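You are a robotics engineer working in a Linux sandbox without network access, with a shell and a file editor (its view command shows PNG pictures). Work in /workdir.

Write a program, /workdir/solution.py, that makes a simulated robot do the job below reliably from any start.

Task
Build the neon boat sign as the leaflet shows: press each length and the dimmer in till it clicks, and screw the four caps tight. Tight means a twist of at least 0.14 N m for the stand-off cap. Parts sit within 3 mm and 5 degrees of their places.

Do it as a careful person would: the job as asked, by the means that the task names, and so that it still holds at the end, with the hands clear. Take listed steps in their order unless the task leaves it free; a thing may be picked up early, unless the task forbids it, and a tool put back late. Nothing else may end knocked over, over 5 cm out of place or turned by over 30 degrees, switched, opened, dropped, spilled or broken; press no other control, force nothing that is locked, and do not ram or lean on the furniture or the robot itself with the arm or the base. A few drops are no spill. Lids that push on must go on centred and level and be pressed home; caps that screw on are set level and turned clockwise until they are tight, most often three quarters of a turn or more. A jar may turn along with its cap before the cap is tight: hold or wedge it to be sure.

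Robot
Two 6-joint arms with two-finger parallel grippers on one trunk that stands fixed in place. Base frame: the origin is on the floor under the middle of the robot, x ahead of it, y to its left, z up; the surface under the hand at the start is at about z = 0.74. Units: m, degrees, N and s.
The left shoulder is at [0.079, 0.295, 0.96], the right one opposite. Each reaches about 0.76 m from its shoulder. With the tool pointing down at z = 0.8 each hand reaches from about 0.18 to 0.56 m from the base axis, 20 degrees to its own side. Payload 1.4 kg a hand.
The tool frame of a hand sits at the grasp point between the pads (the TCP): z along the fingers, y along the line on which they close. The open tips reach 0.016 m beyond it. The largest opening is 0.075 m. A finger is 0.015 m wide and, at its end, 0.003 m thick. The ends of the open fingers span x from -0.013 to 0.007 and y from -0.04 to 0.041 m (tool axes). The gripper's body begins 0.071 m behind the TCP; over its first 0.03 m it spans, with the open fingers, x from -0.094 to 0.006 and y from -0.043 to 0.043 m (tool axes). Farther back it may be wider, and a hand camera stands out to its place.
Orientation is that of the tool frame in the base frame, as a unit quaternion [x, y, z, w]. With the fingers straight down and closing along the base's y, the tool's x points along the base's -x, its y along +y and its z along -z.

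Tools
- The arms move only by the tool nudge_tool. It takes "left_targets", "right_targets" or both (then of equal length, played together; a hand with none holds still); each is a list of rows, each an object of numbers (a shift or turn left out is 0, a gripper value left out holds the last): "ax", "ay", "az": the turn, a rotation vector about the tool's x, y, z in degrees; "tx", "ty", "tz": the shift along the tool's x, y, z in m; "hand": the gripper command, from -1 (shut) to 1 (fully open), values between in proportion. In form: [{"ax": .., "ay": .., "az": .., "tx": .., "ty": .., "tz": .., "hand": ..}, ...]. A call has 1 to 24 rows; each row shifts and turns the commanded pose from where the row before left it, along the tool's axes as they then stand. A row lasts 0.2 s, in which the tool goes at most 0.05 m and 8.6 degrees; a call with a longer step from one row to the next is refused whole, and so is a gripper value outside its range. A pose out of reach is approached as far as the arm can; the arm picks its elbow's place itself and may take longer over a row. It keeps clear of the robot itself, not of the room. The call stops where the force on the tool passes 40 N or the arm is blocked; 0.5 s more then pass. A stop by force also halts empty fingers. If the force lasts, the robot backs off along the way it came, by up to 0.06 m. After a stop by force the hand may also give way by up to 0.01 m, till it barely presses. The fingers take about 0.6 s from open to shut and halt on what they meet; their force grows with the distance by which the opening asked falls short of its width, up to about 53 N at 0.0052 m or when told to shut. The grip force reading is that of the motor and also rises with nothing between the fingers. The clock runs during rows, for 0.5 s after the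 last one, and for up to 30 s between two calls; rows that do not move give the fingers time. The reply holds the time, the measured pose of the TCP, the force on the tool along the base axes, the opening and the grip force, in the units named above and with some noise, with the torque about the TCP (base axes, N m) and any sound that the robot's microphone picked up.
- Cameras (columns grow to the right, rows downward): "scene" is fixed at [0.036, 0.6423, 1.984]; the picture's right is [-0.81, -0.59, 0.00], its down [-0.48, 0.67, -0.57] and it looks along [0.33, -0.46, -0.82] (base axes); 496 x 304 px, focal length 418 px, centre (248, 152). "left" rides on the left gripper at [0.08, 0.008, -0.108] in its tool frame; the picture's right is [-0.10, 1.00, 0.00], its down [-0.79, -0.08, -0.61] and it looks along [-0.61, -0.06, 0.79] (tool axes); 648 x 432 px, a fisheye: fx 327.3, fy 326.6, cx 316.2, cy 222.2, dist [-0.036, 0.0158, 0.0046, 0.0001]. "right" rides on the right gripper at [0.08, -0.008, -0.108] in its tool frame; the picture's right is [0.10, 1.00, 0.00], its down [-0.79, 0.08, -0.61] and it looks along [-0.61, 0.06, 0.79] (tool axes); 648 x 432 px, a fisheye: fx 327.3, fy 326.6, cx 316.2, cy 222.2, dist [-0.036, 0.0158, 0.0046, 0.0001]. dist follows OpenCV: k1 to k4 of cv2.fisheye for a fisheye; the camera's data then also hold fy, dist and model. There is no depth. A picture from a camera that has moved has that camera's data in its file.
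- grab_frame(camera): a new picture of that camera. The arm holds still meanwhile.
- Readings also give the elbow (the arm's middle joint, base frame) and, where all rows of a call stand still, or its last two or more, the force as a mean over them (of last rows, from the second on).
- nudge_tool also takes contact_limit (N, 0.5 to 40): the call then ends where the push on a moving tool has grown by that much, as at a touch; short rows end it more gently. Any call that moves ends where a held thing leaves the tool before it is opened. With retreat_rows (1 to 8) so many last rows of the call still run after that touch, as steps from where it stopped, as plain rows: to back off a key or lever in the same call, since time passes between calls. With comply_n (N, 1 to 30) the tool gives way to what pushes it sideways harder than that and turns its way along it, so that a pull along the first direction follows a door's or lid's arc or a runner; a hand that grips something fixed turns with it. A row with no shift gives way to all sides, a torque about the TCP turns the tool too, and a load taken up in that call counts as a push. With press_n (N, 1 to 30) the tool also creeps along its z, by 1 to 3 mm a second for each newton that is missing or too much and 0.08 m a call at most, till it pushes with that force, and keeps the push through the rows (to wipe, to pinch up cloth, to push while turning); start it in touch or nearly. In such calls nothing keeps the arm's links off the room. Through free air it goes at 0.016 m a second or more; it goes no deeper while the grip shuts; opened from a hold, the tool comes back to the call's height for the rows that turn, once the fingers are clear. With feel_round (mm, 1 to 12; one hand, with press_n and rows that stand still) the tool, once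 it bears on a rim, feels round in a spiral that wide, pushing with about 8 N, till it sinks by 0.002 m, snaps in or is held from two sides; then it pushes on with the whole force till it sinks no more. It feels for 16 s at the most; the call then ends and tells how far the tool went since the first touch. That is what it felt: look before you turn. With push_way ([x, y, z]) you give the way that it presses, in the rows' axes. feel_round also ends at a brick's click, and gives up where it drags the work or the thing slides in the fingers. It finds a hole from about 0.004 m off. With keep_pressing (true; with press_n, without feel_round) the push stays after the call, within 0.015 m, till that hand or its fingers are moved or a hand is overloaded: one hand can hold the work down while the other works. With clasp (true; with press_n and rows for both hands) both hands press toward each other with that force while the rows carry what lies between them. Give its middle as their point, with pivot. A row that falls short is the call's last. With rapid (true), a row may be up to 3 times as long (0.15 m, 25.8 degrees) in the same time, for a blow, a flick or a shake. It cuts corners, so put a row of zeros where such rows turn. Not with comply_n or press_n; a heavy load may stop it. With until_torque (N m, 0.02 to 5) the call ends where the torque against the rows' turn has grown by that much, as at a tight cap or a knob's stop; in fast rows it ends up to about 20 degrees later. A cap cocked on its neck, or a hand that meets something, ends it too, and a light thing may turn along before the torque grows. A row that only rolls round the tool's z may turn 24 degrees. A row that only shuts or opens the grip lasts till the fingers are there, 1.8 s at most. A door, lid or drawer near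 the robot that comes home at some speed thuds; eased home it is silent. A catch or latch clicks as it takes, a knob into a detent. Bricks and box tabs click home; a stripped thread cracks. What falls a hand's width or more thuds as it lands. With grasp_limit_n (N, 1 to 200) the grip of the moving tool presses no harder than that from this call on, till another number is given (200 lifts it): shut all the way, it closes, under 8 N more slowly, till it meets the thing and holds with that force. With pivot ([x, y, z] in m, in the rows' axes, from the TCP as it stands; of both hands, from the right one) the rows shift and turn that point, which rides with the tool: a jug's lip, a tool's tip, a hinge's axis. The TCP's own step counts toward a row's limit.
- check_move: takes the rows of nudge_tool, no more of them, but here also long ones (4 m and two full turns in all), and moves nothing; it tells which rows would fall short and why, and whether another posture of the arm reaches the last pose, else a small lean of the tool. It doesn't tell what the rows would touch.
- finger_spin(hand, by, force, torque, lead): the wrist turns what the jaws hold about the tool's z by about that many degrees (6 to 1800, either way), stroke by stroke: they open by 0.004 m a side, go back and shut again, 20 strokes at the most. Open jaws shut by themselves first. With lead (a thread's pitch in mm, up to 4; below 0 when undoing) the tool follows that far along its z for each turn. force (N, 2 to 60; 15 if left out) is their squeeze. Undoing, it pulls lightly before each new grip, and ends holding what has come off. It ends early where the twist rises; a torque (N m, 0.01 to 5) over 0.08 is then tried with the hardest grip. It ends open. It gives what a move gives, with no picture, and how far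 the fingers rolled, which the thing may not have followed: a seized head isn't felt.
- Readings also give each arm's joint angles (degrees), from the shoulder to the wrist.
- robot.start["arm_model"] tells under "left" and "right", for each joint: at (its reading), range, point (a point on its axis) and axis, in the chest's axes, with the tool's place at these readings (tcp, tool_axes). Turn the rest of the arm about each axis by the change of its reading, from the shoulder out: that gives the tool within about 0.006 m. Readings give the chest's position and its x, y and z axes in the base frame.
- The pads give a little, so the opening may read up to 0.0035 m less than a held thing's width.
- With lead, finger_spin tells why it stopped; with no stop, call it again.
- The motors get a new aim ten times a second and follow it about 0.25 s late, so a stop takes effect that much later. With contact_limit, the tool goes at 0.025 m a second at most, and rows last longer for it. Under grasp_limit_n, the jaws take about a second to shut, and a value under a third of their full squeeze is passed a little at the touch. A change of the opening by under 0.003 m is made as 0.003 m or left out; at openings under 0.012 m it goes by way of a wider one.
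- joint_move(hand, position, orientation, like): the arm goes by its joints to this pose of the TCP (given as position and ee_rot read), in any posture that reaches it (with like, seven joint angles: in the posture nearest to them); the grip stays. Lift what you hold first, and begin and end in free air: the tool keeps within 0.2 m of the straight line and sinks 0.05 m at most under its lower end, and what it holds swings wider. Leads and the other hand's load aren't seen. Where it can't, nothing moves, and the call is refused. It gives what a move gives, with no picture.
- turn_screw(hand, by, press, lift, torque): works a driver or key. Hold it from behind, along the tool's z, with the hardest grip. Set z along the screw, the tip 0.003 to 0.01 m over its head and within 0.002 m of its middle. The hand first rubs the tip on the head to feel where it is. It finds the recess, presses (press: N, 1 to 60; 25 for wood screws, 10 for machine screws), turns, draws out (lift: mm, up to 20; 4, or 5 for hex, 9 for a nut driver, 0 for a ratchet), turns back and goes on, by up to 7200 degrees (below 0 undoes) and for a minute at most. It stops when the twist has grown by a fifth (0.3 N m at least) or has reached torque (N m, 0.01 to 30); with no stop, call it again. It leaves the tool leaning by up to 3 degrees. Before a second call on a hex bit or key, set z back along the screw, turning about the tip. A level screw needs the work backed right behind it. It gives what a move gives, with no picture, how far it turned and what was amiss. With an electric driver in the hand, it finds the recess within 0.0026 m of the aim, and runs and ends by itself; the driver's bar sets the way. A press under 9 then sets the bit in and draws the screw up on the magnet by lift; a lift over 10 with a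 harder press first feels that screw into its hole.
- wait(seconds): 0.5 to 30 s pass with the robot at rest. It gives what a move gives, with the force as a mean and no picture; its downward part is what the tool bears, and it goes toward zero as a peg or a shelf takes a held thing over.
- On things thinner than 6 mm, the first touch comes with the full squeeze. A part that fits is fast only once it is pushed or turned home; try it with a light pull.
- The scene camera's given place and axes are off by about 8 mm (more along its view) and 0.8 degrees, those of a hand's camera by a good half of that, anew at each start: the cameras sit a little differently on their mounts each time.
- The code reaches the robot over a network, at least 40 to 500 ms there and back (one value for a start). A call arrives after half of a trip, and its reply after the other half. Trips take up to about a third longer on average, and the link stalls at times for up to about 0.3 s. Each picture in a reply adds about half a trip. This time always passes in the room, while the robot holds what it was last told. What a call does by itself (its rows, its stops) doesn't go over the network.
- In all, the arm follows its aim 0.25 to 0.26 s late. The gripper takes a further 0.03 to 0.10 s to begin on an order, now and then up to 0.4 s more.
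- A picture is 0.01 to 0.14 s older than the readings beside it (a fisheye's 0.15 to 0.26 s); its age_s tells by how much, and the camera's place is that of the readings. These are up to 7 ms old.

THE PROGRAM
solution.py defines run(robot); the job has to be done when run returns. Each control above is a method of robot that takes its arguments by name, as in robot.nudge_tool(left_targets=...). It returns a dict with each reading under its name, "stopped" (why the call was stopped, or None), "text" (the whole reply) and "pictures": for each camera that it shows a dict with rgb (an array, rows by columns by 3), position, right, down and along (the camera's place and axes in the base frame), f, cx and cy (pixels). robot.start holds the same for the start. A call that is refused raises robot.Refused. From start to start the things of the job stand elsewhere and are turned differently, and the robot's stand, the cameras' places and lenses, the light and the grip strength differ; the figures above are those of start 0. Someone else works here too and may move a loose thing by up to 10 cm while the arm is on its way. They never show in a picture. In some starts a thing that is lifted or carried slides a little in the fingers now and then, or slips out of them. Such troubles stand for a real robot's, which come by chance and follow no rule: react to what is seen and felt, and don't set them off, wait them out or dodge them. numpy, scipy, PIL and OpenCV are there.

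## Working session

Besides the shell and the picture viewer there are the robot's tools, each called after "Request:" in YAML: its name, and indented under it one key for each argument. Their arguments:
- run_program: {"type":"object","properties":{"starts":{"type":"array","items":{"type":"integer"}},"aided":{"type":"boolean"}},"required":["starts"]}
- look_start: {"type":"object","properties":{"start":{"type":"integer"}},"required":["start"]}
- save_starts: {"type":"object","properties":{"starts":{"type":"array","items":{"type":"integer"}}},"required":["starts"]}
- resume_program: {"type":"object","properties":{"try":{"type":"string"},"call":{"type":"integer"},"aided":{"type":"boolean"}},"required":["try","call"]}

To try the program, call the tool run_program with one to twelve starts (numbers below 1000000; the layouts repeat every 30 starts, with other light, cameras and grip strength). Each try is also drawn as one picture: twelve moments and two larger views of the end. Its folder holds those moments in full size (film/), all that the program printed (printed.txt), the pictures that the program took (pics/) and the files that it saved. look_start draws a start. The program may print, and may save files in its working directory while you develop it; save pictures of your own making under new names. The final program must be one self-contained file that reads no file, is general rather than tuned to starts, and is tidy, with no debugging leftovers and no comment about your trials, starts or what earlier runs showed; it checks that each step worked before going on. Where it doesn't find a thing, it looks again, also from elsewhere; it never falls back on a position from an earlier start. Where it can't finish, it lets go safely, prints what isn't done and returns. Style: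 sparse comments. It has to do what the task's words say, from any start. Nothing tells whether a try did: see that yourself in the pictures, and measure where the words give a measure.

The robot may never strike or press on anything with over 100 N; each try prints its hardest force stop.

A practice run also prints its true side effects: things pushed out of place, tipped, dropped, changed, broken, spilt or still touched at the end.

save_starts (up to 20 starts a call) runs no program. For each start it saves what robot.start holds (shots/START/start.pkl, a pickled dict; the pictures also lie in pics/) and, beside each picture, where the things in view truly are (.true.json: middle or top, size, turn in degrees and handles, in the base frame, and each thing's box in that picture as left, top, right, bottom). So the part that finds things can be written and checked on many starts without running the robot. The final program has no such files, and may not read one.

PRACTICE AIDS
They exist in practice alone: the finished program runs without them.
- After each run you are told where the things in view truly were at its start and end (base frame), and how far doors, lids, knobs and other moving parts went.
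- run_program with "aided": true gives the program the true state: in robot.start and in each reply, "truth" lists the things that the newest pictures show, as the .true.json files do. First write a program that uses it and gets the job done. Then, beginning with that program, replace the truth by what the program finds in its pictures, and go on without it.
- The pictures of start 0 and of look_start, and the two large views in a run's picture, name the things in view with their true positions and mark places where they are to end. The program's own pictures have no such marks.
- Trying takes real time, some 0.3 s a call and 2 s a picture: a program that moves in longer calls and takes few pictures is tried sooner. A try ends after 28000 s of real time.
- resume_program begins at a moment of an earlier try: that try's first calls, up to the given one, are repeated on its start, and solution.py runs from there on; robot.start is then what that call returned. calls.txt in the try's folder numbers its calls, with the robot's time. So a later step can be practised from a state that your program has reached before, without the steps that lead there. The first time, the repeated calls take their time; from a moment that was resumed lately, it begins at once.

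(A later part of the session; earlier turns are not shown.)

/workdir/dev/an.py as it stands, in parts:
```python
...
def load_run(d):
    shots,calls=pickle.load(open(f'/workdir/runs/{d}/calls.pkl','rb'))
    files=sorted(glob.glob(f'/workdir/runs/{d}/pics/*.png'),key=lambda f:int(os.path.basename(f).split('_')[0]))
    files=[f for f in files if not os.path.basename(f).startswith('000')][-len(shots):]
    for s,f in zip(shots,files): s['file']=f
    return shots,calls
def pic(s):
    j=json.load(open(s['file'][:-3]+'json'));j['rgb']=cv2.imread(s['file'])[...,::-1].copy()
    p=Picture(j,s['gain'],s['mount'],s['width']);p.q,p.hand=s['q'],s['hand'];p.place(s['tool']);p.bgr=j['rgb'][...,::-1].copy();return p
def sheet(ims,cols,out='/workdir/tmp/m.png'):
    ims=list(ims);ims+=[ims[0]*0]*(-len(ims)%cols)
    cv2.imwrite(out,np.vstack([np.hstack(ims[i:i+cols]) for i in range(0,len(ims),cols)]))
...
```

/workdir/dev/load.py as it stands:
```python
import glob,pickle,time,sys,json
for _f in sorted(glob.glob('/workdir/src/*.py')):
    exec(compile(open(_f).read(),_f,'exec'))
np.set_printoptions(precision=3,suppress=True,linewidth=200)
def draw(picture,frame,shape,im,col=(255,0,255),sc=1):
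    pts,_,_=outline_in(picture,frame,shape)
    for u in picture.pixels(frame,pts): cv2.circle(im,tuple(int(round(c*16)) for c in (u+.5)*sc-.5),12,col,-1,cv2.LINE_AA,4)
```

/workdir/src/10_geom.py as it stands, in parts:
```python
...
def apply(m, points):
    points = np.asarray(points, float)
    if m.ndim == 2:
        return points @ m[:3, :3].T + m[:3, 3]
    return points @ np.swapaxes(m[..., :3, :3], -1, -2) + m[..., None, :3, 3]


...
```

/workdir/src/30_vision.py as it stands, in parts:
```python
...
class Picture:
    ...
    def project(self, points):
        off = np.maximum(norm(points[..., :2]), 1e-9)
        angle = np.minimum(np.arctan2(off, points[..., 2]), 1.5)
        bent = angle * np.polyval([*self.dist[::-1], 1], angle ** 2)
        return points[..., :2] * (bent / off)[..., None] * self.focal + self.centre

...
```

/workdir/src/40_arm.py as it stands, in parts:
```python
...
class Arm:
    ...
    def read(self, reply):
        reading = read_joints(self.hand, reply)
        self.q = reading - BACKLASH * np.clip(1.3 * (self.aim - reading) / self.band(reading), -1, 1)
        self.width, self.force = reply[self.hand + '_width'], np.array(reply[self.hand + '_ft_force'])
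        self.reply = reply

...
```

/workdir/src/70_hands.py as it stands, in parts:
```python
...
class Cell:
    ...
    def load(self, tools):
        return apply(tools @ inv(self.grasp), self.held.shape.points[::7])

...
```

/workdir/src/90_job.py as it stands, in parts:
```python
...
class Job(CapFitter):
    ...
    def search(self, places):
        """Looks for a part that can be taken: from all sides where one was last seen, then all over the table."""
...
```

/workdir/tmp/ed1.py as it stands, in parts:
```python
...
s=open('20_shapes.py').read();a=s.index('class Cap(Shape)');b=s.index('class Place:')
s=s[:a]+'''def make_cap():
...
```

```bash
cd /workdir; cat dev/an.py | head -60; cat tmp/v2.py; sed -n '/^MOVE cap right cost 4.6/,/^MOVE cap right cost 3.5/p' runs/032_start51/log.txt | cut -c1-200 | sed 's/  */ /g'; sed -n '/^MOVE cap left cost 0.4 seat None from \[ 0.36/,/along/p' runs/032_start51/log.txt | cut -c1-200 | sed 's/  */ /g'
```

```text
exec(open('/workdir/dev/load.py').read())
import os
_src=open('/workdir/dev/harness.py').read().replace("open('log.txt','w')","sys.stdout");exec(_src)
def load_run(d):
    shots,calls=pickle.load(open(f'/workdir/runs/{d}/calls.pkl','rb'))
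    files=sorted(glob.glob(f'/workdir/runs/{d}/pics/*.png'),key=lambda f:int(os.path.basename(f).split('_')[0]))
    files=[f for f in files if not os.path.basename(f).startswith('000')][-len(shots):]
    for s,f in zip(shots,files): s['file']=f
    return shots,calls
def pic(s):
    j=json.load(open(s['file'][:-3]+'json'));j['rgb']=cv2.imread(s['file'])[...,::-1].copy()
    p=Picture(j,s['gain'],s['mount'],s['width']);p.q,p.hand=s['q'],s['hand'];p.place(s['tool']);p.bgr=j['rgb'][...,::-1].copy();return p
def sheet(ims,cols,out='/workdir/tmp/m.png'):
    ims=list(ims);ims+=[ims[0]*0]*(-len(ims)%cols)
    cv2.imwrite(out,np.vstack([np.hstack(ims[i:i+cols]) for i in range(0,len(ims),cols)]))
def crop(p,solids=(),box=(190,450,32,312),sc=1.3,text=''):
    im=cv2.resize(p.bgr,None,fx=sc,fy=sc,interpolation=cv2.INTER_CUBIC)
    for i,(f,s) in enumerate(solids): draw(p,f,s,im,[(255,0,255),(0,255,255),(0,0,255)][i%3],sc)
    x0,x1,y0,y1=(int(v*sc) for v in box);im=im[y0:y1,x0:x1][::-1,::-1].copy()
    cv2.putText(im,text,(4,14),0,.5,(0,255,255),1);return im
exec(open('/workdir/dev/an.py').read())
ims=[]
for a in sys.argv[1:]:
    d,ns=a.split(':');shots,_=load_run(d)
    for n in ns.split(','):
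        im=cv2.resize(cv2.imread(shots[int(n)]['file']),None,fx=.62,fy=.62,interpolation=cv2.INTER_AREA)[::-1,::-1].copy();cv2.putText(im,d[4:]+' '+n,(4,14),0,.5,(0,255,255),1);ims.append(im)
sheet(ims,3)
MOVE cap right cost 4.6 carry [ 0.34 -0.12] from [ 0.6 -0.33 0.74] to [-0.16 0.12] hold [-3.73 -1.66 19.56] tilt 24 t 1499.6 call 860
 overlook slant 39 tilt 8 back 0.09 cost 0.3
 ways [55.1]
 spot 219 cap 35 0.73 sd 1.9 [-1.19 -0.19 -0.12 0.02 -0.01 0. ]
 close 34 0.71 [-0.74 -0.28 -0.83 0.07 -0.04 0. ] open 0.045 z -0.9
 grip miss [-0.21 0.11 0.54 -0.37 -0.02 0.19]
 hold 221 w 24.1 34 0.94 0.94 doubt 45 43 [-1.25 -0.26 -1.86 -0. -0.16 0. ]
 hold 222 w 24.1 28 0.78 0.78 doubt 142 137 [-1.07 -0.26 -1.73 -0.23 0.49 0.03]
 put miss [ 2.42 0.37 0.3 0.47 -0.8 -0.24] F [-3.5 -3. 12. ]
MOVE cap left cost 0.3 seat None from [ 0.34 -0.12 0.74] to [-0.16 -0.12] hold [-1.11 1.93 19.4 ] tilt 12 t 1524.5 call 876
 overlook slant 32 tilt 0 back 0.09 cost 0.0
 UNSETTLED [ 1.7 1.22 1.22 -1.58 -0.3 2.77]
 ADRIFT [ 1.66 1.38 0.95 -1.51 -0.27 2.88]
 ways [5.0]
 spot 223 cap 48 1.00 sd 1.5 [-0.13 1.41 -0.03 0.02 -0.02 -0. ]
 close 34 0.71 [-0.09 0.28 0.16 -0.07 -0.05 -0. ] open 0.045 z 0.1
 grip miss [-0.22 0.7 -0.68 -0.5 1.04 0.76]
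 #887 nudge_tool: stopped in row 5 (left hand): the held thing left the tool; the commanded pose is now the measured one
TROUBLE stopped in row 5 (left hand): the held thing left the tool; the commanded pose is now the measured one 
MOVE cap right cost 3.5 seat None from [ 0.29 -0.33 0.74] to [-0.16 -0.12] hold [-0.69 6.53 18.51] tilt 41 t 1545.7 call 887
MOVE cap left cost 0.4 seat None from [ 0.36 -0.12 0.74] to [-0.16 0.12] hold [-3.99 0.85 19.56] tilt 24 t 1801.9 call 1007
 overlook slant 37 tilt 8 back 0.09 cost 0.2
 ways [21.5]
 spot 247 cap 43 0.90 sd 1.7 [-1.33 0.05 0.28 0.02 0.01 0. ]
 close 37 0.77 [-0.4 0.07 -1.07 0.06 -0.06 -0. ] open 0.045 z -0.8
 grip miss [ 2.88 -2.69 1.87 -1.19 -0.36 0.29]
 hold 249 w 24.1 30 1.00 1.00 doubt 10 8 [-0.92 -0.21 -0.81 -0.47 -0.35 -0.11]
 hold 250 w 24.1 25 0.83 0.83 doubt 76 74 [-0.92 -0.26 -0.81 -0.32 -0.13 -0.11]
 board 250 199 0.89 [-0.09 -1.06 0.05 0.25 -0.09 0.03] sd [0.3 0.48 0.39]
 hold 251 w 24.1 25 0.86 0.86 doubt 69 67 [-1.05 -0.22 -0.74 -0.28 -0.19 -0.12]
 board 251 200 0.91 [-1.11 -0.82 0.59 -0.01 0.16 0.05] sd [0.75 0.67 0.52]
 hover miss [-1.27 -0.91 -0.9 1. -0.64 1.76] worst 1.1
 hold 252 w 24.1 30 1.00 1.00 doubt 6 3 [-1.02 -0.29 -0.68 -0.6 -0.33 -0.12]
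 board 252 198 0.88 [-1.4 -0.4 0.47 -0.14 -0.03 0.1 ] sd [0.99 0.78 0.72]
 off [ 0.91 0.91 0.91 -0.29 -0.29 -0.29 5.24 5.24 5.24] F [-2.8 -0.3 5. ] []
 along -0.0 across -1.0 z 5.2 slope -0.70
```

```bash
cd /workdir; cat src/20_shapes.py | sed -n 1,175p
```

```text
# ---------------------------------------------------------------- the kit (mm; board: x right, y up)

MM = 0.001
BOARD_HALF = np.array([0.18, 0.135])
CLIP_HEIGHT, SEAT_HEIGHT = 0.0105, 0.002
STUDS = grid((160, -160), (-115, 115))
D_SECTION = np.array([(-6, 4.5), (-6, 0), (-2, 0), (2, 0), (6, 0), (6, 4.5)]
                     + [(6 * np.cos(a), 9 + 6 * np.sin(a)) for a in np.linspace(0, np.pi, 9)]) * MM


def resample(line, step):
    run = np.concatenate([[0], np.cumsum(norm(np.diff(line, axis=0)))])
    at = np.linspace(0, run[-1], max(int(round(run[-1] / step)), 1) + 1)
    return np.stack([np.interp(at, run, column) for column in line.T], 1)


def filleted(corners, radius):
    corners = np.array(corners, float)
    out = [corners[0]]
    for a, b, c in zip(corners, corners[1:], corners[2:]):
        u, v = unit(a - b), unit(c - b)
        half = np.arccos(u @ v) / 2
        centre = b + unit(u + v) * radius / np.sin(half)
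        spokes = [b + w * radius / np.tan(half) - centre for w in (u, v)]
        out += list(centre + radius * unit(np.linspace(*spokes, 16)))
    return np.array(out + [corners[-1]])


def tangents(line):
    return unit(np.gradient(line, axis=0))


def sweep(line, section):
    across = np.cross(UP, tangents(line))
    return line[:, None] + across[:, None] * section[:, :1] + UP * section[:, 1:]


def in_view(eye, points, cores, lead=0.012):
    """Whether the rays to the points pass by the lengths with these cores, as far as they lie by the lead before them."""
    along = unit(points - eye) @ (cores - eye).T
    return ~np.any((norm(cores - eye) ** 2 - along ** 2 < 0.006 ** 2) & (along < norm(points - eye)[:, None] - lead), 1)


class Shape:
    """A solid made of rings, resting on z = 0, with the line along which it can be gripped."""

    def __init__(self, name, colour, rings, line, width, turns=(0,)):
        self.name, self.colour, self.rings, self.line, self.width, self.turns = name, colour, rings, line, width, turns
        self.points = rings.reshape(-1, 3)
        self.height, self.radius = self.points[:, 2].max(), norm(self.points[:, :2]).max()
        self.upright, self.on_side, self.core, self.centre = self, None, rings[2:-2].mean(1), line.mean(0)
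        self.length = 0 if line[:, 1].any() else np.ptp(line[:, 0])  # of a straight part
        along, around = np.diff(rings, axis=0), np.roll(rings, -1, 1) - rings
        faces = unit(np.cross(around[:-1] + around[1:], along + np.roll(along, -1, 1)))
        edges = [(rings[:-1] + along / 2, along, faces, np.roll(faces, 1, 1))]
        for end, sign in ((0, -1), (-1, 1)):
            lid = np.broadcast_to(sign * unit(along[end].mean(0)), faces[end].shape)
            edges.append((rings[end] + around[end] / 2, around[end], faces[end], lid))
        self.edges = [np.concatenate([e[i].reshape(-1, 3) for e in edges]) for i in range(4)]
        self.end = np.repeat([0, 1, 2], [e[0].size // 3 for e in edges])

    def outline(self, eye):
        """Points of the silhouette seen from the eye, the outward directions there, and the end that each is on."""
        at, along, first, second = self.edges
        rim = np.sum((eye - at) * first, 1) * np.sum((eye - at) * second, 1) < 0
        at, out = at[rim], unit(np.cross(along[rim], eye - at[rim]))
        out *= np.sign(np.sum(out * (first + second)[rim], 1, keepdims=True))
        free = in_view(eye, at + 0.0015 * out, self.core, -np.inf)
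        return at[free], out[free], self.end[rim][free]

    def span(self, hold):
        """How far apart it holds the pads."""
        return np.where((self.length > 0) & (abs(hold[..., 0, 1]) > 0.9), self.length, self.width)[()]

    def squashed(self, grasp, scale):
        """The shape as it looks when it gives between the pads."""
        rings = apply(grasp, apply(inv(grasp), self.rings) * (1, scale, 1))
        return Shape(self.name, self.colour, rings, self.line, self.width)


def make_length(name, colour, path, turns=(0,)):
    line = resample(np.c_[path, np.zeros(len(path))] * MM, 0.004)
    shape = Shape(name, colour, sweep(line, D_SECTION), line, 0.012, turns)
    if len(path) == 2:
        foot_to_the_left = pose(turn(0, 90), (0, 0.0075, 0.006))
        shape.on_side = Shape(name, colour, apply(foot_to_the_left, shape.rings), line, 0.015)
        shape.on_side.upright = shape
    return shape


def make_straight(name, colour, length):
    return make_length(name, colour, [(-length / 2, 0), (length / 2, 0)], (0, 180))


def make_dimmer():
    line = np.linspace((-0.025, 0, 0), (0.025, 0, 0), 13)
    section = resample(np.array([(-13, 0), (13, 0), (13, 15), (-13, 15), (-13, 0)]) * MM, 0.0041)[:-1]
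    return Shape('dimmer', 'grey', sweep(line, section), line, 0.026, (0, 180))


def make_cap():
    rim = turn(2, np.arange(0, 360, 7.5)) @ (0.012, 0, 0)
    return Shape('cap', 'steel', rim + np.linspace(0, 0.012, 3)[:, None, None] * UP, np.zeros((1, 3)), 0.024, range(0, 360, 15))


def make_stud():
    rim = turn(2, np.arange(0, 360, 30)) @ (MM, 0, 0)
    rings = np.array([radius * rim + z * MM * UP for radius, z in ((3.2, -2), (3.2, 2), (3.2, 5.8), (2, 7))])
    return Shape('stud', 'steel', rings, np.zeros((1, 3)), 0.0064)


def edges_of(ring):
    along = np.roll(ring, -1, 0) - ring
    return ring + along / 2, along


STUD = make_stud()
TOPS = {'cap': edges_of(make_cap().rings[-1]),
        'dimmer': edges_of(resample(np.array([(25, 13, 15), (-25, 13, 15), (-25, -13, 15), (25, -13, 15), (25, 13, 15)]) * MM, 0.002)[:-1])}


class Place:
    """Where a part belongs on the board, and the clips that take it."""

    def __init__(self, shape, x, y, clips=(), yaw=0):
        self.shape, self.seat = shape, flat_pose(x * MM, y * MM, SEAT_HEIGHT, yaw)
        self.clips, self.state = np.reshape(clips, (-1, 2)) * MM, 'empty'
        self.turned, self.tries = 0, 0


def make_places():
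    """The leaflet's steps, in their order."""
    u, a = np.linspace(-58, 58, 117), np.linspace(0, np.pi, 90)
    wave = make_length('wave', 'blue', np.c_[u, 4.9 * np.sin(u * np.pi / 29)], (0, 180))
    hull = make_length('hull', 'red', filleted([(-82, 15), (-56, -15), (56, -15), (82, 15)], 18))
    jib = make_length('jib', 'green', filleted([(28, 44), (-34, -44), (28, -44)], 9))
    mainsail = make_length('mainsail', 'pink', filleted([(-32, 49), (38, -49), (-32, -49)], 9))
    sun = make_length('sun', 'orange', np.c_[40 * np.cos(a), 40 * np.sin(a) - 20])
    gull = make_length('gull', 'white', filleted([(-24, 7.5), (0, -8), (24, 7.5)], 9))
    cap = make_cap()
    return [Place(wave, -70, -108, [(-29, 0), (29, 0)]), Place(wave, 70, -108, [(-29, 0), (29, 0)]),
            Place(hull, -60, -59, [(-42, -15), (42, -15)]),
            Place(make_straight('deck line', 'white', 104), -60, -41, [(-34.5, 0), (34.5, 0)]),
            Place(make_straight('mast', 'white', 140), -60, 48, [(-49, 0), (30.5, 0)], 90),
            Place(make_straight('pennant', 'red', 36), -25, 113, [(0, 0)]),
            Place(jib, -114, 32, [(17.5, 28.5), (6, -44)]),
            Place(mainsail, -2, 37, [(-19.5, 31.5), (-7.5, -49)]),
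            Place(make_straight('horizon', 'purple', 112), 108, -22, [(-28, 0), (28, 0)]),
            Place(sun, 108, 16, [(-30, 6.7), (30, 6.7)]),
            Place(make_straight('long gleam', 'yellow', 72), 108, -50, [(-24.5, 0), (24.5, 0)]),
            Place(make_straight('short gleam', 'yellow', 40), 108, -78, [(0, 0)]),
            Place(gull, 52, 100.5, [(-14.6, 1), (14.6, 1)]), Place(gull, 112, 74.4, [(-14.6, 1), (14.6, 1)]),
            Place(make_dimmer(), -150, 58, [(0, 0)], 90)] + [Place(cap, x, y, [(0, 0)]) for x, y in STUDS]


# ---------------------------------------------------------------- the hand (tool frame)

MOUNT = {'left': pose(Rotation.from_matrix([[-0.0972, -0.7871, -0.6091], [0.9953, -0.0768, -0.0596],
                                            [0.0002, -0.6121, 0.7908]]).as_matrix(), (0.0798, 0.0079, -0.1073)),
         'right': pose(Rotation.from_matrix([[0.0978, -0.787, -0.6091], [0.9952, 0.0773, 0.06],
                                             [-0.0002, -0.6121, 0.7908]]).as_matrix(), (0.0799, -0.0079, -0.1073))}
FINGER_CORNERS = np.array([
    [(5.94, 0, 16), (6.41, 2.37, 16), (6.41, 7.23, -11.49), (6.51, 23.21, -50), (-4.49, -0.82, 16), (-46.71, 1.56, -31.18)],
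    [(5.25, 0, 16), (6.62, 2.87, 16), (6.34, 7.87, -11.12), (6.62, 23.69, -50), (-4.43, -0.13, 16), (-46.81, 2.18, -31.08)]]) * MM
FINGER_RINGS = np.array([[(6.4, 0, z), (6.4, thick, z), (back, thick, z), (back, 0, z)] for z, thick, back in
                         ((16, 2.7, -4.5), (-11.3, 7.6, -29), (-31, 15.6, -47), (-50, 23.5, -52), (-71, 24, -52))]) * MM
WIDE_OPEN = 0.075


def finger(points, side, opening):
    return (points + np.array([0, opening / 2, 0])) * np.array([1, side, 1])
```

```bash
cd /workdir; cat > tmp/v3.py <<'E'
exec(open('/workdir/dev/an.py').read())
# crops around a world point or the fingertips: RUN:pic[@x,y,z]
ims=[]
for a in sys.argv[1:]:
    d,ns=a.split(':');shots,_=load_run(d)
    for n in ns.split('/'):
        n,_,at=n.partition('@');s=shots[int(n)];p=pic(s)
        pt=np.array(eval(at),float) if at else apply(s['tool'],(0,0,0.014))
        u,v=np.ravel(p.project(pt[None])[0] if isinstance(p.project(pt[None]),tuple) else p.project(pt[None]))[:2]
        r=int(os.environ.get('R',50));im=cv2.getRectSubPix(p.bgr,(2*r,2*r),(float(u),float(v)))
        im=cv2.resize(im,(300,300),interpolation=cv2.INTER_CUBIC)[::-1,::-1].copy();cv2.putText(im,d[9:]+' '+n,(4,14),0,.5,(0,255,255),1);ims.append(im)
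sheet(ims,4)
E
python3 tmp/v3.py "032_start51:219@.6,-.33,.746/220@.6,-.33,.746/221/223@.34,-.12,.746/224@.34,-.12,.746/247@.36,-.12,.746/248@.36,-.12,.746/249/251/252/253/254"
```

```text
(no output)
```

View /workdir/tmp/m.png

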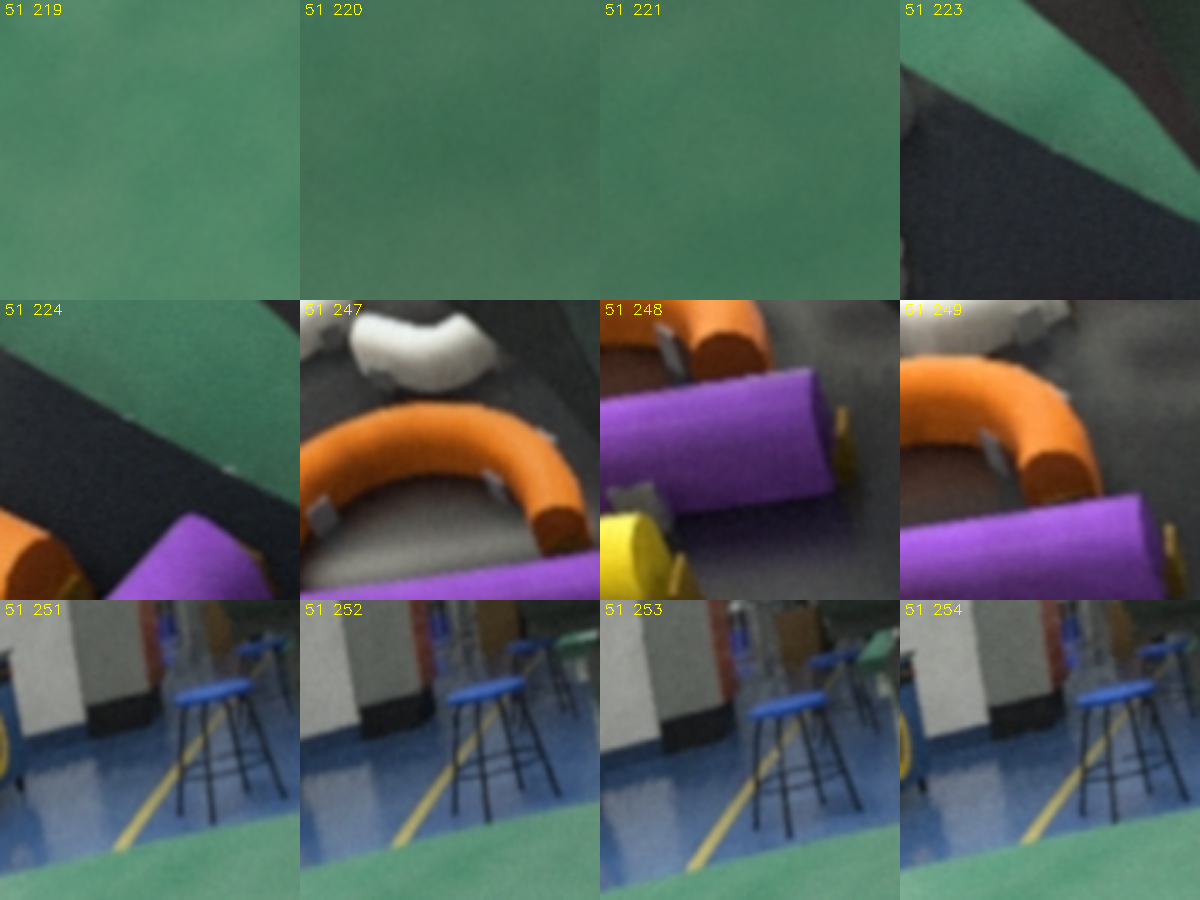

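```bash
cd /workdir; sed -n 1,135p src/30_vision.py
```

```text
# ---------------------------------------------------------------- pictures

TABLE_RGB = np.array([76.0, 130.0, 102.0])
COLOURS = {  # hue from, to; saturation from, to; least brightness
    'table': (136, 168, 0.27, 0.54, 35), 'red': (-14, 15, 0.48, 1, 65), 'orange': (16, 41, 0.55, 1, 115),
    'yellow': (43, 72, 0.42, 1, 100), 'green': (105, 141, 0.54, 1, 65), 'blue': (196, 225, 0.58, 1, 85),
    'purple': (255, 298, 0.35, 1, 75), 'pink': (310, 348, 0.22, 0.75, 100), 'white': (0, 360, 0, 0.22, 135),
    'grey': (0, 360, 0, 0.2, 72), 'floor': (195, 235, 0.25, 0.7, 45)}


def sample(image, at):
    at = np.asarray(at, np.float32)
    if not at.size:
        return np.zeros(at.shape[:2] + image.shape[2:], np.float32)
    return cv2.remap(image, at[..., 0], at[..., 1], cv2.INTER_LINEAR)


def disc(radius):
    return cv2.getStructuringElement(cv2.MORPH_ELLIPSE, (2 * radius + 1,) * 2)


def table_gain(rgb, otherwise):
    """Channel gains that give the green table top its usual colour."""
    pixels = rgb[:340:3, ::3].reshape(-1, 3).astype(float)
    r, g, b = pixels.T
    green = (g > 1.35 * r) & (g < 2.2 * r) & (g > 1.1 * b) & (g < 1.55 * b) & (g > 60)
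    return TABLE_RGB / np.median(pixels[green], 0) if green.sum() > 600 else otherwise


def membership(hue, saturation, value, colour, shade):
    if colour == 'steel':  # it takes on the light and the colours around it
        return ((0.35 - saturation) / 0.15).clip(0, 1) * np.minimum((value - 35) / 70, (235 - value) / 45).clip(0, 1)
    if colour == 'lit':  # the lighter, the more, which sets a top off from the sides
        return (saturation < 0.2) * ((value - 60) / 120).clip(0, 1)
    low, high, pale, strong, dim = COLOURS[colour]
    tinted = ((hue - low) % 360 <= high - low) & (saturation >= pale) & (saturation <= strong)
    return tinted * np.maximum(value >= dim, shade * (value >= 0.56 * dim))


class Picture:
    def __init__(self, shot, gain, mount, opening):
        self.focal, self.centre = np.array([shot['f'], shot['fy']]), np.array([shot['cx'], shot['cy']])
        self.raw, self.gain, self.dist, self.opening = shot['rgb'], np.float32(gain), shot['dist'], opening
        self.camera, self.tool, self.masks = None, None, {}
        self.set_mount(mount)

    def rgb(self):
        return cv2.GaussianBlur(np.float32(self.raw), (0, 0), 0.7) * self.gain

    def hsv(self):
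        return cv2.cvtColor(self.rgb, cv2.COLOR_RGB2HSV)

    def shrink(self):
        """Frees the memory of all that can be computed again."""
        self.masks.clear()
        for name in ('rgb', 'hsv'):
            vars(self).pop(name, None)

    def set_mount(self, mount):
        self.mount = mount
        clear = np.zeros(self.raw.shape[:2], np.uint8)
        cv2.circle(clear, tuple(int(c) for c in self.centre), int(1.07 * self.focal[0]), 1, -1)
        slides = grid((0.008, -0.05), np.linspace(-0.062, 0.062, 5), (-0.052, -0.09))
        solids = [slides] + [finger(FINGER_RINGS[i:i + 2].reshape(-1, 3), side, self.opening)
                             for side in (1, -1) for i in range(3)]
        for solid in solids:
            cv2.fillConvexPoly(clear, cv2.convexHull(self.project(apply(inv(mount), solid)).astype(np.int32)), 0)
        self.clear = cv2.erode(clear, disc(4), borderValue=0).astype(np.float32)

    def place(self, tool):
        self.tool, self.camera = tool, tool @ self.mount

    def project(self, points):
        off = np.maximum(norm(points[..., :2]), 1e-9)
        angle = np.minimum(np.arctan2(off, points[..., 2]), 1.5)
        bent = angle * np.polyval([*self.dist[::-1], 1], angle ** 2)
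        return points[..., :2] * (bent / off)[..., None] * self.focal + self.centre

    def mask(self, colour, shade=0.0):
        """One where the picture has this colour, and the given value where it has it in shade."""
        if (colour, shade) not in self.masks:
            self.masks[colour, shade] = np.float32(membership(*np.moveaxis(self.hsv, -1, 0), colour, shade))
        return self.masks[colour, shade]

    def pixels(self, frame, points):
        return self.project(apply(inv(self.camera) @ frame, points))


def plane_points(half, step, z=0.0):
    x, y = (np.arange(-h, h + step / 2, step) for h in half)
    return np.stack(np.broadcast_arrays(x, y[:, None], z), -1)


# ---------------------------------------------------------------- fitting models to edges

def profiles(picture, to_camera, points, across, reach):
    """Pixel rows across the given points, in half-pixel steps, and a pixel's size at each."""
    at, across = apply(to_camera, points), across @ to_camera[:3, :3].T
    size = norm(at) / picture.focal[0]
    steps = np.arange(-2 * reach, 2 * reach + 1) / 2
    return picture.project(at[:, None] + (across * size[:, None])[:, None] * steps[:, None]), size, steps


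def summit(strength, choice, steps):
    rows, best = np.arange(len(choice)), choice.argmax(1).clip(2, len(steps) - 3)
    a, b, c = (strength[rows, best + d] for d in (-2, 0, 2))
    return steps[best] + np.clip(0.5 * (a - c) / np.minimum(a - 2 * b + c, -1e-6), -0.75, 0.75), choice[rows, best]


def measure_edges(picture, to_camera, points, across, reach, inside, clear):
    """Finds, across each point, where a mask ends. Gives offsets (px), pixel sizes, found and visible."""
    at, size, steps = profiles(picture, to_camera, points, across, reach + 3)
    rgb, member, free = sample(picture.rgb, at), sample(inside, at), sample(clear, at)
    strength, steps = norm(rgb[:, 6:-2] - rgb[:, 2:-6]), steps[4:-4]
    gate = (member[:, :-8] - member[:, 8:]).clip(0) * free[:, :-8] * free[:, 8:]
    offset, score = summit(strength, np.minimum(strength, 30 + strength / 4) * gate * (1 - 0.3 * (steps / reach) ** 2), steps)
    return offset, size, score > 10, free[:, len(steps) // 2:len(steps) // 2 + 9].min(1) > 0.5


def measure_lines(picture, to_camera, points, across, reach, widths, clear):
    """The same for thin light lines of the given apparent widths."""
    at, size, steps = profiles(picture, to_camera, points, across, reach + 14)
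    grey, free = sample(picture.rgb, at).min(-1), sample(clear, at)
    half = np.clip(np.rint(widths / size), 2, 11).astype(int)[:, None]
    rows, columns = np.arange(len(points))[:, None], np.arange(24, len(steps) - 24)
    left, right = grey[rows, columns - 2 * half], grey[rows, columns + 2 * half]
    strength = sum(grey[rows, columns + k * (half // 2)] for k in (-1, 0, 1)) / 3 - (left + right) / 2
    gate = (abs(left - right) < 0.5 * strength) * free[rows, columns - 2 * half] * free[rows, columns + 2 * half]
    offset, score = summit(strength, np.minimum(strength, 20 + strength / 4) * gate, steps[columns])
    visible = (free[:, len(steps) // 2] > 0.5) & (widths / size > 1.2)
    return offset, size, (score > 11) & visible, visible
```

```bash
cd /workdir; sed -i 's/u,v=np.ravel(p.project.*/u,v=p.pixels(np.eye(4),pt[None])[0]/' tmp/v3.py; R=45 python3 tmp/v3.py "032_start51:219@.6,-.33,.746/220@.6,-.33,.746/221/223@.34,-.12,.746/224@.34,-.12,.746/247@.36,-.12,.746/248@.36,-.12,.746/249/251/252/253/254"
```

```text
(no output)
```

View /workdir/tmp/m.png

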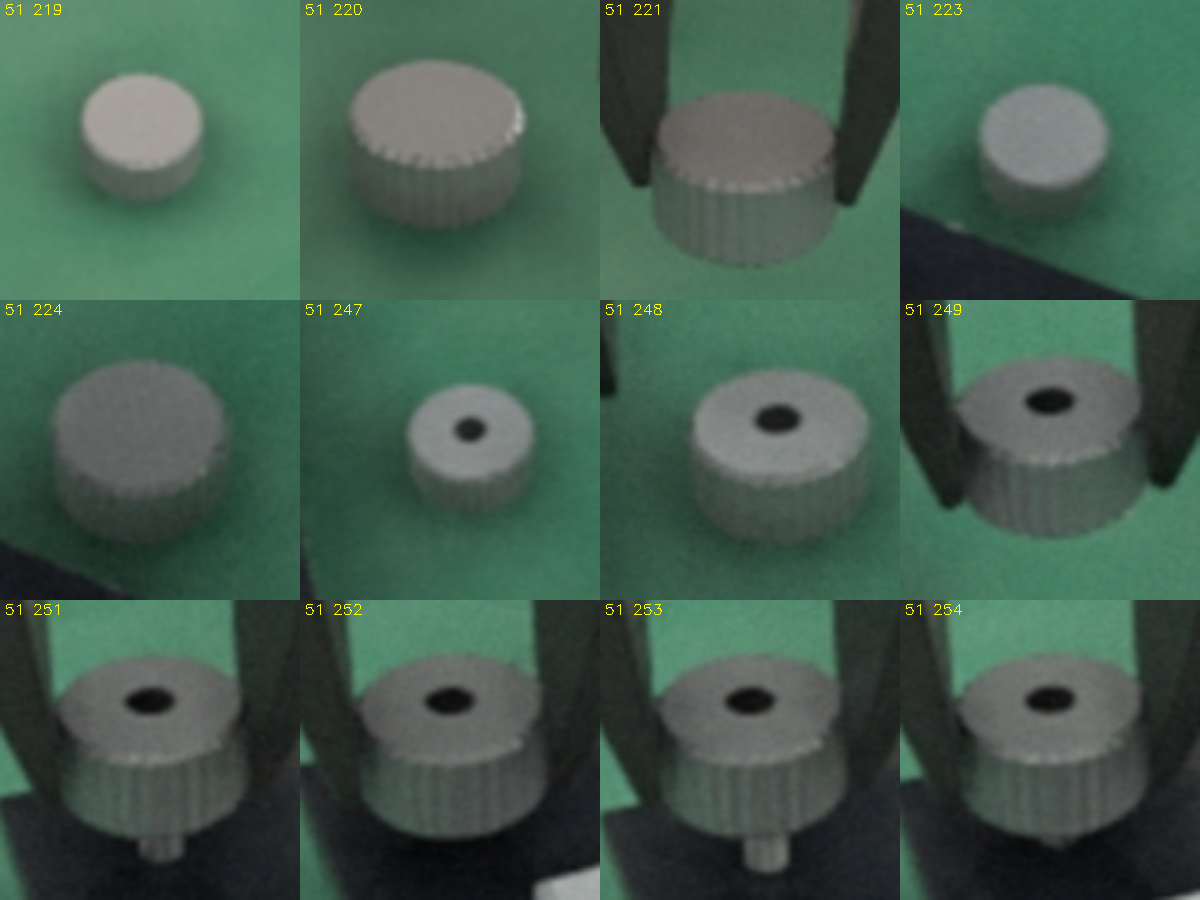

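```bash
cd /workdir; sed -n '/^MOVE cap right cost 0.9 seat None from \[ 0.55/,/^MOVE cap right cost 0.5/p' runs/032_start54/log.txt | cut -c1-170 | sed 's/  */ /g' | head -42; for s in 32 36; do grep -B9 -A6 "^TROUBLE stopped in row" runs/032_start$s/log.txt | grep -E "MOVE|TROUBLE|grip miss|hold |along" | cut -c1-150| sed 's/  */ /g'; done; python3 - <<'E'
import pickle
for run,n in (('51',887),('51',1690),('32',0),('36',0)):
    S,C=pickle.load(open('/workdir/runs/032_start%s/calls.pkl'%run,'rb'))
    for i,(c,name,k,r) in enumerate(C):
        if r.get('stopped') and 'left the tool' in r['stopped'] and (n!=1690):
            h='left' if 'left_targets' in k else 'right'
            print(run,c,'rows',len(k[h+'_targets']),[(x[3].get(h+'_width'),x[3].get(h+'_grip_force'),x[3].get(h+'_position',[0]*3)[2]) for x in C[i-1:i+1]],[l for l in r['text'].splitlines() if 'thud' in l or 'ound' in l])
E
```

```text
MOVE cap right cost 0.9 seat None from [ 0.55 -0.61 0.74] to [-0.16 0.12] hold [-3.3 2.4 19.56] tilt 24 t 1435.8 call 886
 overlook slant 39 tilt 8 back 0.09 cost 1.7
 ways [22.5]
 spot 228 cap 43 0.90 sd 2.0 [ 1.14 -1.44 0.32 -0.01 -0.03 0. ]
 close 37 0.77 [ 0.21 0.64 -2.01 -0.15 -0.05 -0. ] open 0.045 z -1.7
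 grip miss [ 4.71 -2.27 1.12 -1.26 -0.65 0.35]
 hold 230 w 23.8 33 1.00 1.00 doubt 37 12 [-1.49 2.12 -3.7 -0.22 -0.36 0.99]
 hold 231 w 23.8 32 0.97 0.97 doubt 58 29 [-1.49 2.15 -3.66 0.04 -0.04 0.71]
 board 231 106 0.95 [-1.6 1.55 -1.36 0.29 0.25 -0.18] sd [0.22 0.29 0.29]
 hold 232 w 23.8 28 0.88 0.94 doubt 84 48 [-1.54 1.75 -3.65 0.26 -0.46 0.56]
 board 232 97 0.94 [ 0.74 -0.32 -0.52 0.22 0.13 -0.05] sd [0.19 0.27 0.31]
 hover miss [4.35 0.53 8.17 2.17 0.01 1.49] worst 5.0
 hold 233 w 23.8 33 1.00 1.00 doubt 37 11 [-1.47 2.11 -3.64 0.09 -0.25 0.62]
 board 233 93 0.88 [-0.09 -0.94 -0.66 -0.25 -0.07 -0.04] sd [0.17 0.39 0.42]
 off [ 0.34 0.34 0.34 -0.86 -0.86 -0.86 3.46 3.46 3.46] F [-9.5 -7.1 3.1] [([0.531, -0.29, 0.775], 30.0, 0), ([0.519, 0.026, 0.783], -123.0, 3)]
 along -0.8 across 0.4 z 3.5 slope -0.64
 end 1477.6
CAP left [-0.16 0.12] stroke 135.0 tilt 41 open 0.038000000000000006 t 1477.6 call 913
 UNSETTLED [-0.67 -2.24 3.6 -2.98 0.05 0.72]
 ADRIFT [-0.65 -2.26 3.62 -3.1 0.04 0.71]
 board 234 97 0.82 [-1.15 2.82 -1.72 0.19 0.4 0.21] sd [0.24 0.6 0.37]
 cap miss [ 0.35 -1.87 3.23] [ 1.65 -1.28 2.3 ] [ 1.65 -1.28 2.3 ]
 stroke 135 False sum 0 pic 234 h 3.7 (0.44) w 23.4 M [0.08, -0.09, 0.02] board [ 418.6 -135.99] -88.8 t 1507.5
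 board 235 64 0.69 [ 1.02 -0.53 0.23 -0.15 0.17 -0.25] sd [0.25 0.62 0.39]
 cap miss [ 0.46 -0.79 0.96] [ -2.09 1.96 -11.65] [ -2.09 1.96 -11.65]
 cap miss [-0.58 0.02 -1.45] [-0.95 -0.11 0.48] [-0.95 -0.11 0.48]
 UNSETTLED [-0.07 -0.75 1.11 -1.74 -0.18 -0.31]
 stroke 135 False sum 135 pic 235 h 3.9 (0.19) w 23.4 M [0.04, -0.09, 0.06] board [ 418.09 -137.02] -89.0 t 1534.3
 board 236 66 0.71 [ 0.28 0.16 0.12 0.06 0.04 -0.03] sd [0.25 0.62 0.42]
 cap miss [-0.64 -0.16 0.78] [-3.4 1.99 -1.54] [-0.06 0.52 1.86]
 stroke 135 False sum 270 pic 236 h 2.5 (0.06) w 23.1 M [0.04, -0.08, 0.08] board [ 418.25 -137.31] -89.1 t 1558.9
 board 237 65 0.68 [ 0.15 0.47 -0.19 -0.01 0.01 0.13] sd [0.24 0.63 0.39]
 cap miss [ 0.1 -0.8 1.07] [-0.79 0.23 -1.4 ] [-0.79 0.23 -1.4 ]
TROUBLE the fingers have missed the cap 
CAP right [-0.16 0.12] stroke 127.5 tilt 41 open 0.038000000000000006 t 1575.7 call 961
 board 238 147 0.90 [-0.89 0.78 -2.86 0.01 0.36 -0.2 ] sd [0.41 0.56 0.59]
 cap miss [-0.38 0.06 -2.55] [-8.37 -3.17 -6.88] [-10.86 -2.45 -0.88]
 cap miss [ 0.27 0.2 -1.09] [ 0.87 -1.04 1.77] [ 0.87 -1.04 1.77]
TROUBLE the fingers have missed the cap 
CAP left [-0.16 0.12] stroke 127.5 tilt 33 open 0.042 t 1608.8 call 977
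 UNSETTLED [-1.08 -1.55 -1.19 0.9 0.16 -0.07]
 board 239 111 0.90 [-1.04 1.14 -1.05 0.22 0.12 0.01] sd [0.32 0.58 0.31]
MOVE cap right cost 0.1 seat None from [ 0.49 -0.4 0.74] to [ 0.16 -0.12] hold [-0.54 0.12 18.5 ] tilt 0 t 1067.0 call 689
 grip miss [ 0.07 0.29 0.35 -0.12 0.03 0.3 ]
TROUBLE stopped in row 5 (right hand): the held thing left the tool; the commanded pose is now the measured one 
MOVE cap right cost 0.5 seat None from [ 0.51 -0.52 0.74] to [ 0.16 -0.12] hold [ 0.17 0.53 18.5 ] tilt 0 t 1078.9 call 697
 grip miss [-1.18 -0.29 -0.71 -0.45 0.75 0.31]
MOVE gull right cost 3.2 seat None from [ 0.53 -0.36 0.74] to [0.11 0.07] hold [-8.75 -2.35 22.7 ] tilt 12 t 777.2 call 480
 grip miss [-1.2 0.2 -0.84 -1.18 0.98 0.1 ]
 hold 140 w 9.1 3 0.13 0.78 doubt 312 92 [-0.07 -1.35 -0.83 -0.29 0.51 -2.34]
TROUBLE stopped in row 1 (right hand): the held thing left the tool; the commanded pose is now the measured one 
MOVE gull right cost 3.1 seat None from [ 0.29 -0.52 0.74] to [0.11 0.07] hold [ 8.75 -2.35 22.7 ] tilt 12 t 797.3 call 491
 grip miss [ 1.59 -0.98 -0.67 0.24 -0.64 -0.16]
51 887 rows 5 [(0.0239, 42.7, 0.7633), (0.0, 43.4, 0.8064)] []
51 1689 rows 5 [(0.0238, 44.3, 0.7596), (0.0, 0.1, 0.8023)] []
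51 1793 rows 5 [(0.0239, 43.4, 0.7504), (0.0006, 0.1, 0.7934)] []
32 697 rows 5 [(0.0238, 42.5, 0.7638), (0.001, 0.1, 0.8054)] []
36 491 rows 17 [(None, None, 0), (0.0, 43.5, 0.8138)] []
```

```bash
cd /workdir; R=45 python3 tmp/v3.py "032_start54:233/234@.519,.026,.783/235@.519,.026,.783/236@.519,.026,.783/237@.519,.026,.783/272@.58,-.26,.752/273@.58,-.26,.752/274@.58,-.26,.752/275@.58,-.26,.752/276@.58,-.26,.752" "032_start51:251@.52,.25,.776" ; cat runs/032_start*/log.txt | grep "^  stroke" | grep -v XX | python3 -c "
import sys,re,collections
d=collections.defaultdict(list)
for l in sys.stdin:
    m=re.search(r'sum (\S+) pic \d+ h (\S+) \((\S+)\)',l);d[int(float(m[1])//140)].append((float(m[2]),float(m[3])))
import numpy as np
for k in sorted(d):
    a=np.array(d[k]);print(k,len(a),'h',np.percentile(a[:,0],[0,5,50,95,100]).round(1),'share',np.sort(a[:,1])[:5])
"
```

```text
0 60 h [0.5 1.2 2.  2.8 3.9] share [0.19 0.44 0.48 0.54 0.56]
1 47 h [-0.1  0.4  1.4  2.4  2.5] share [0.06 0.52 0.6  0.69 0.75]
2 52 h [-0.4  0.   1.1  1.9  2.2] share [0.48 0.5  0.56 0.63 0.73]
3 48 h [-0.8 -0.2  0.6  1.6  1.8] share [0.46 0.5  0.6  0.69 0.75]
4 49 h [-1.3 -0.9  0.2  1.1  1.4] share [0.48 0.48 0.5  0.71 0.71]
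5 47 h [-1.5 -1.2 -0.1  0.8  1. ] share [0.56 0.58 0.63 0.67 0.71]
6 48 h [-1.9 -1.6 -0.5  0.5  0.6] share [0.6  0.65 0.73 0.73 0.77]
7 84 h [-2.8 -2.  -1.  -0.1  0.2] share [0.54 0.54 0.56 0.58 0.71]
8 5 h [-2.8 -2.8 -1.1 -0.   0.1] share [0.81 0.98 1.   1.   1.  ]
```

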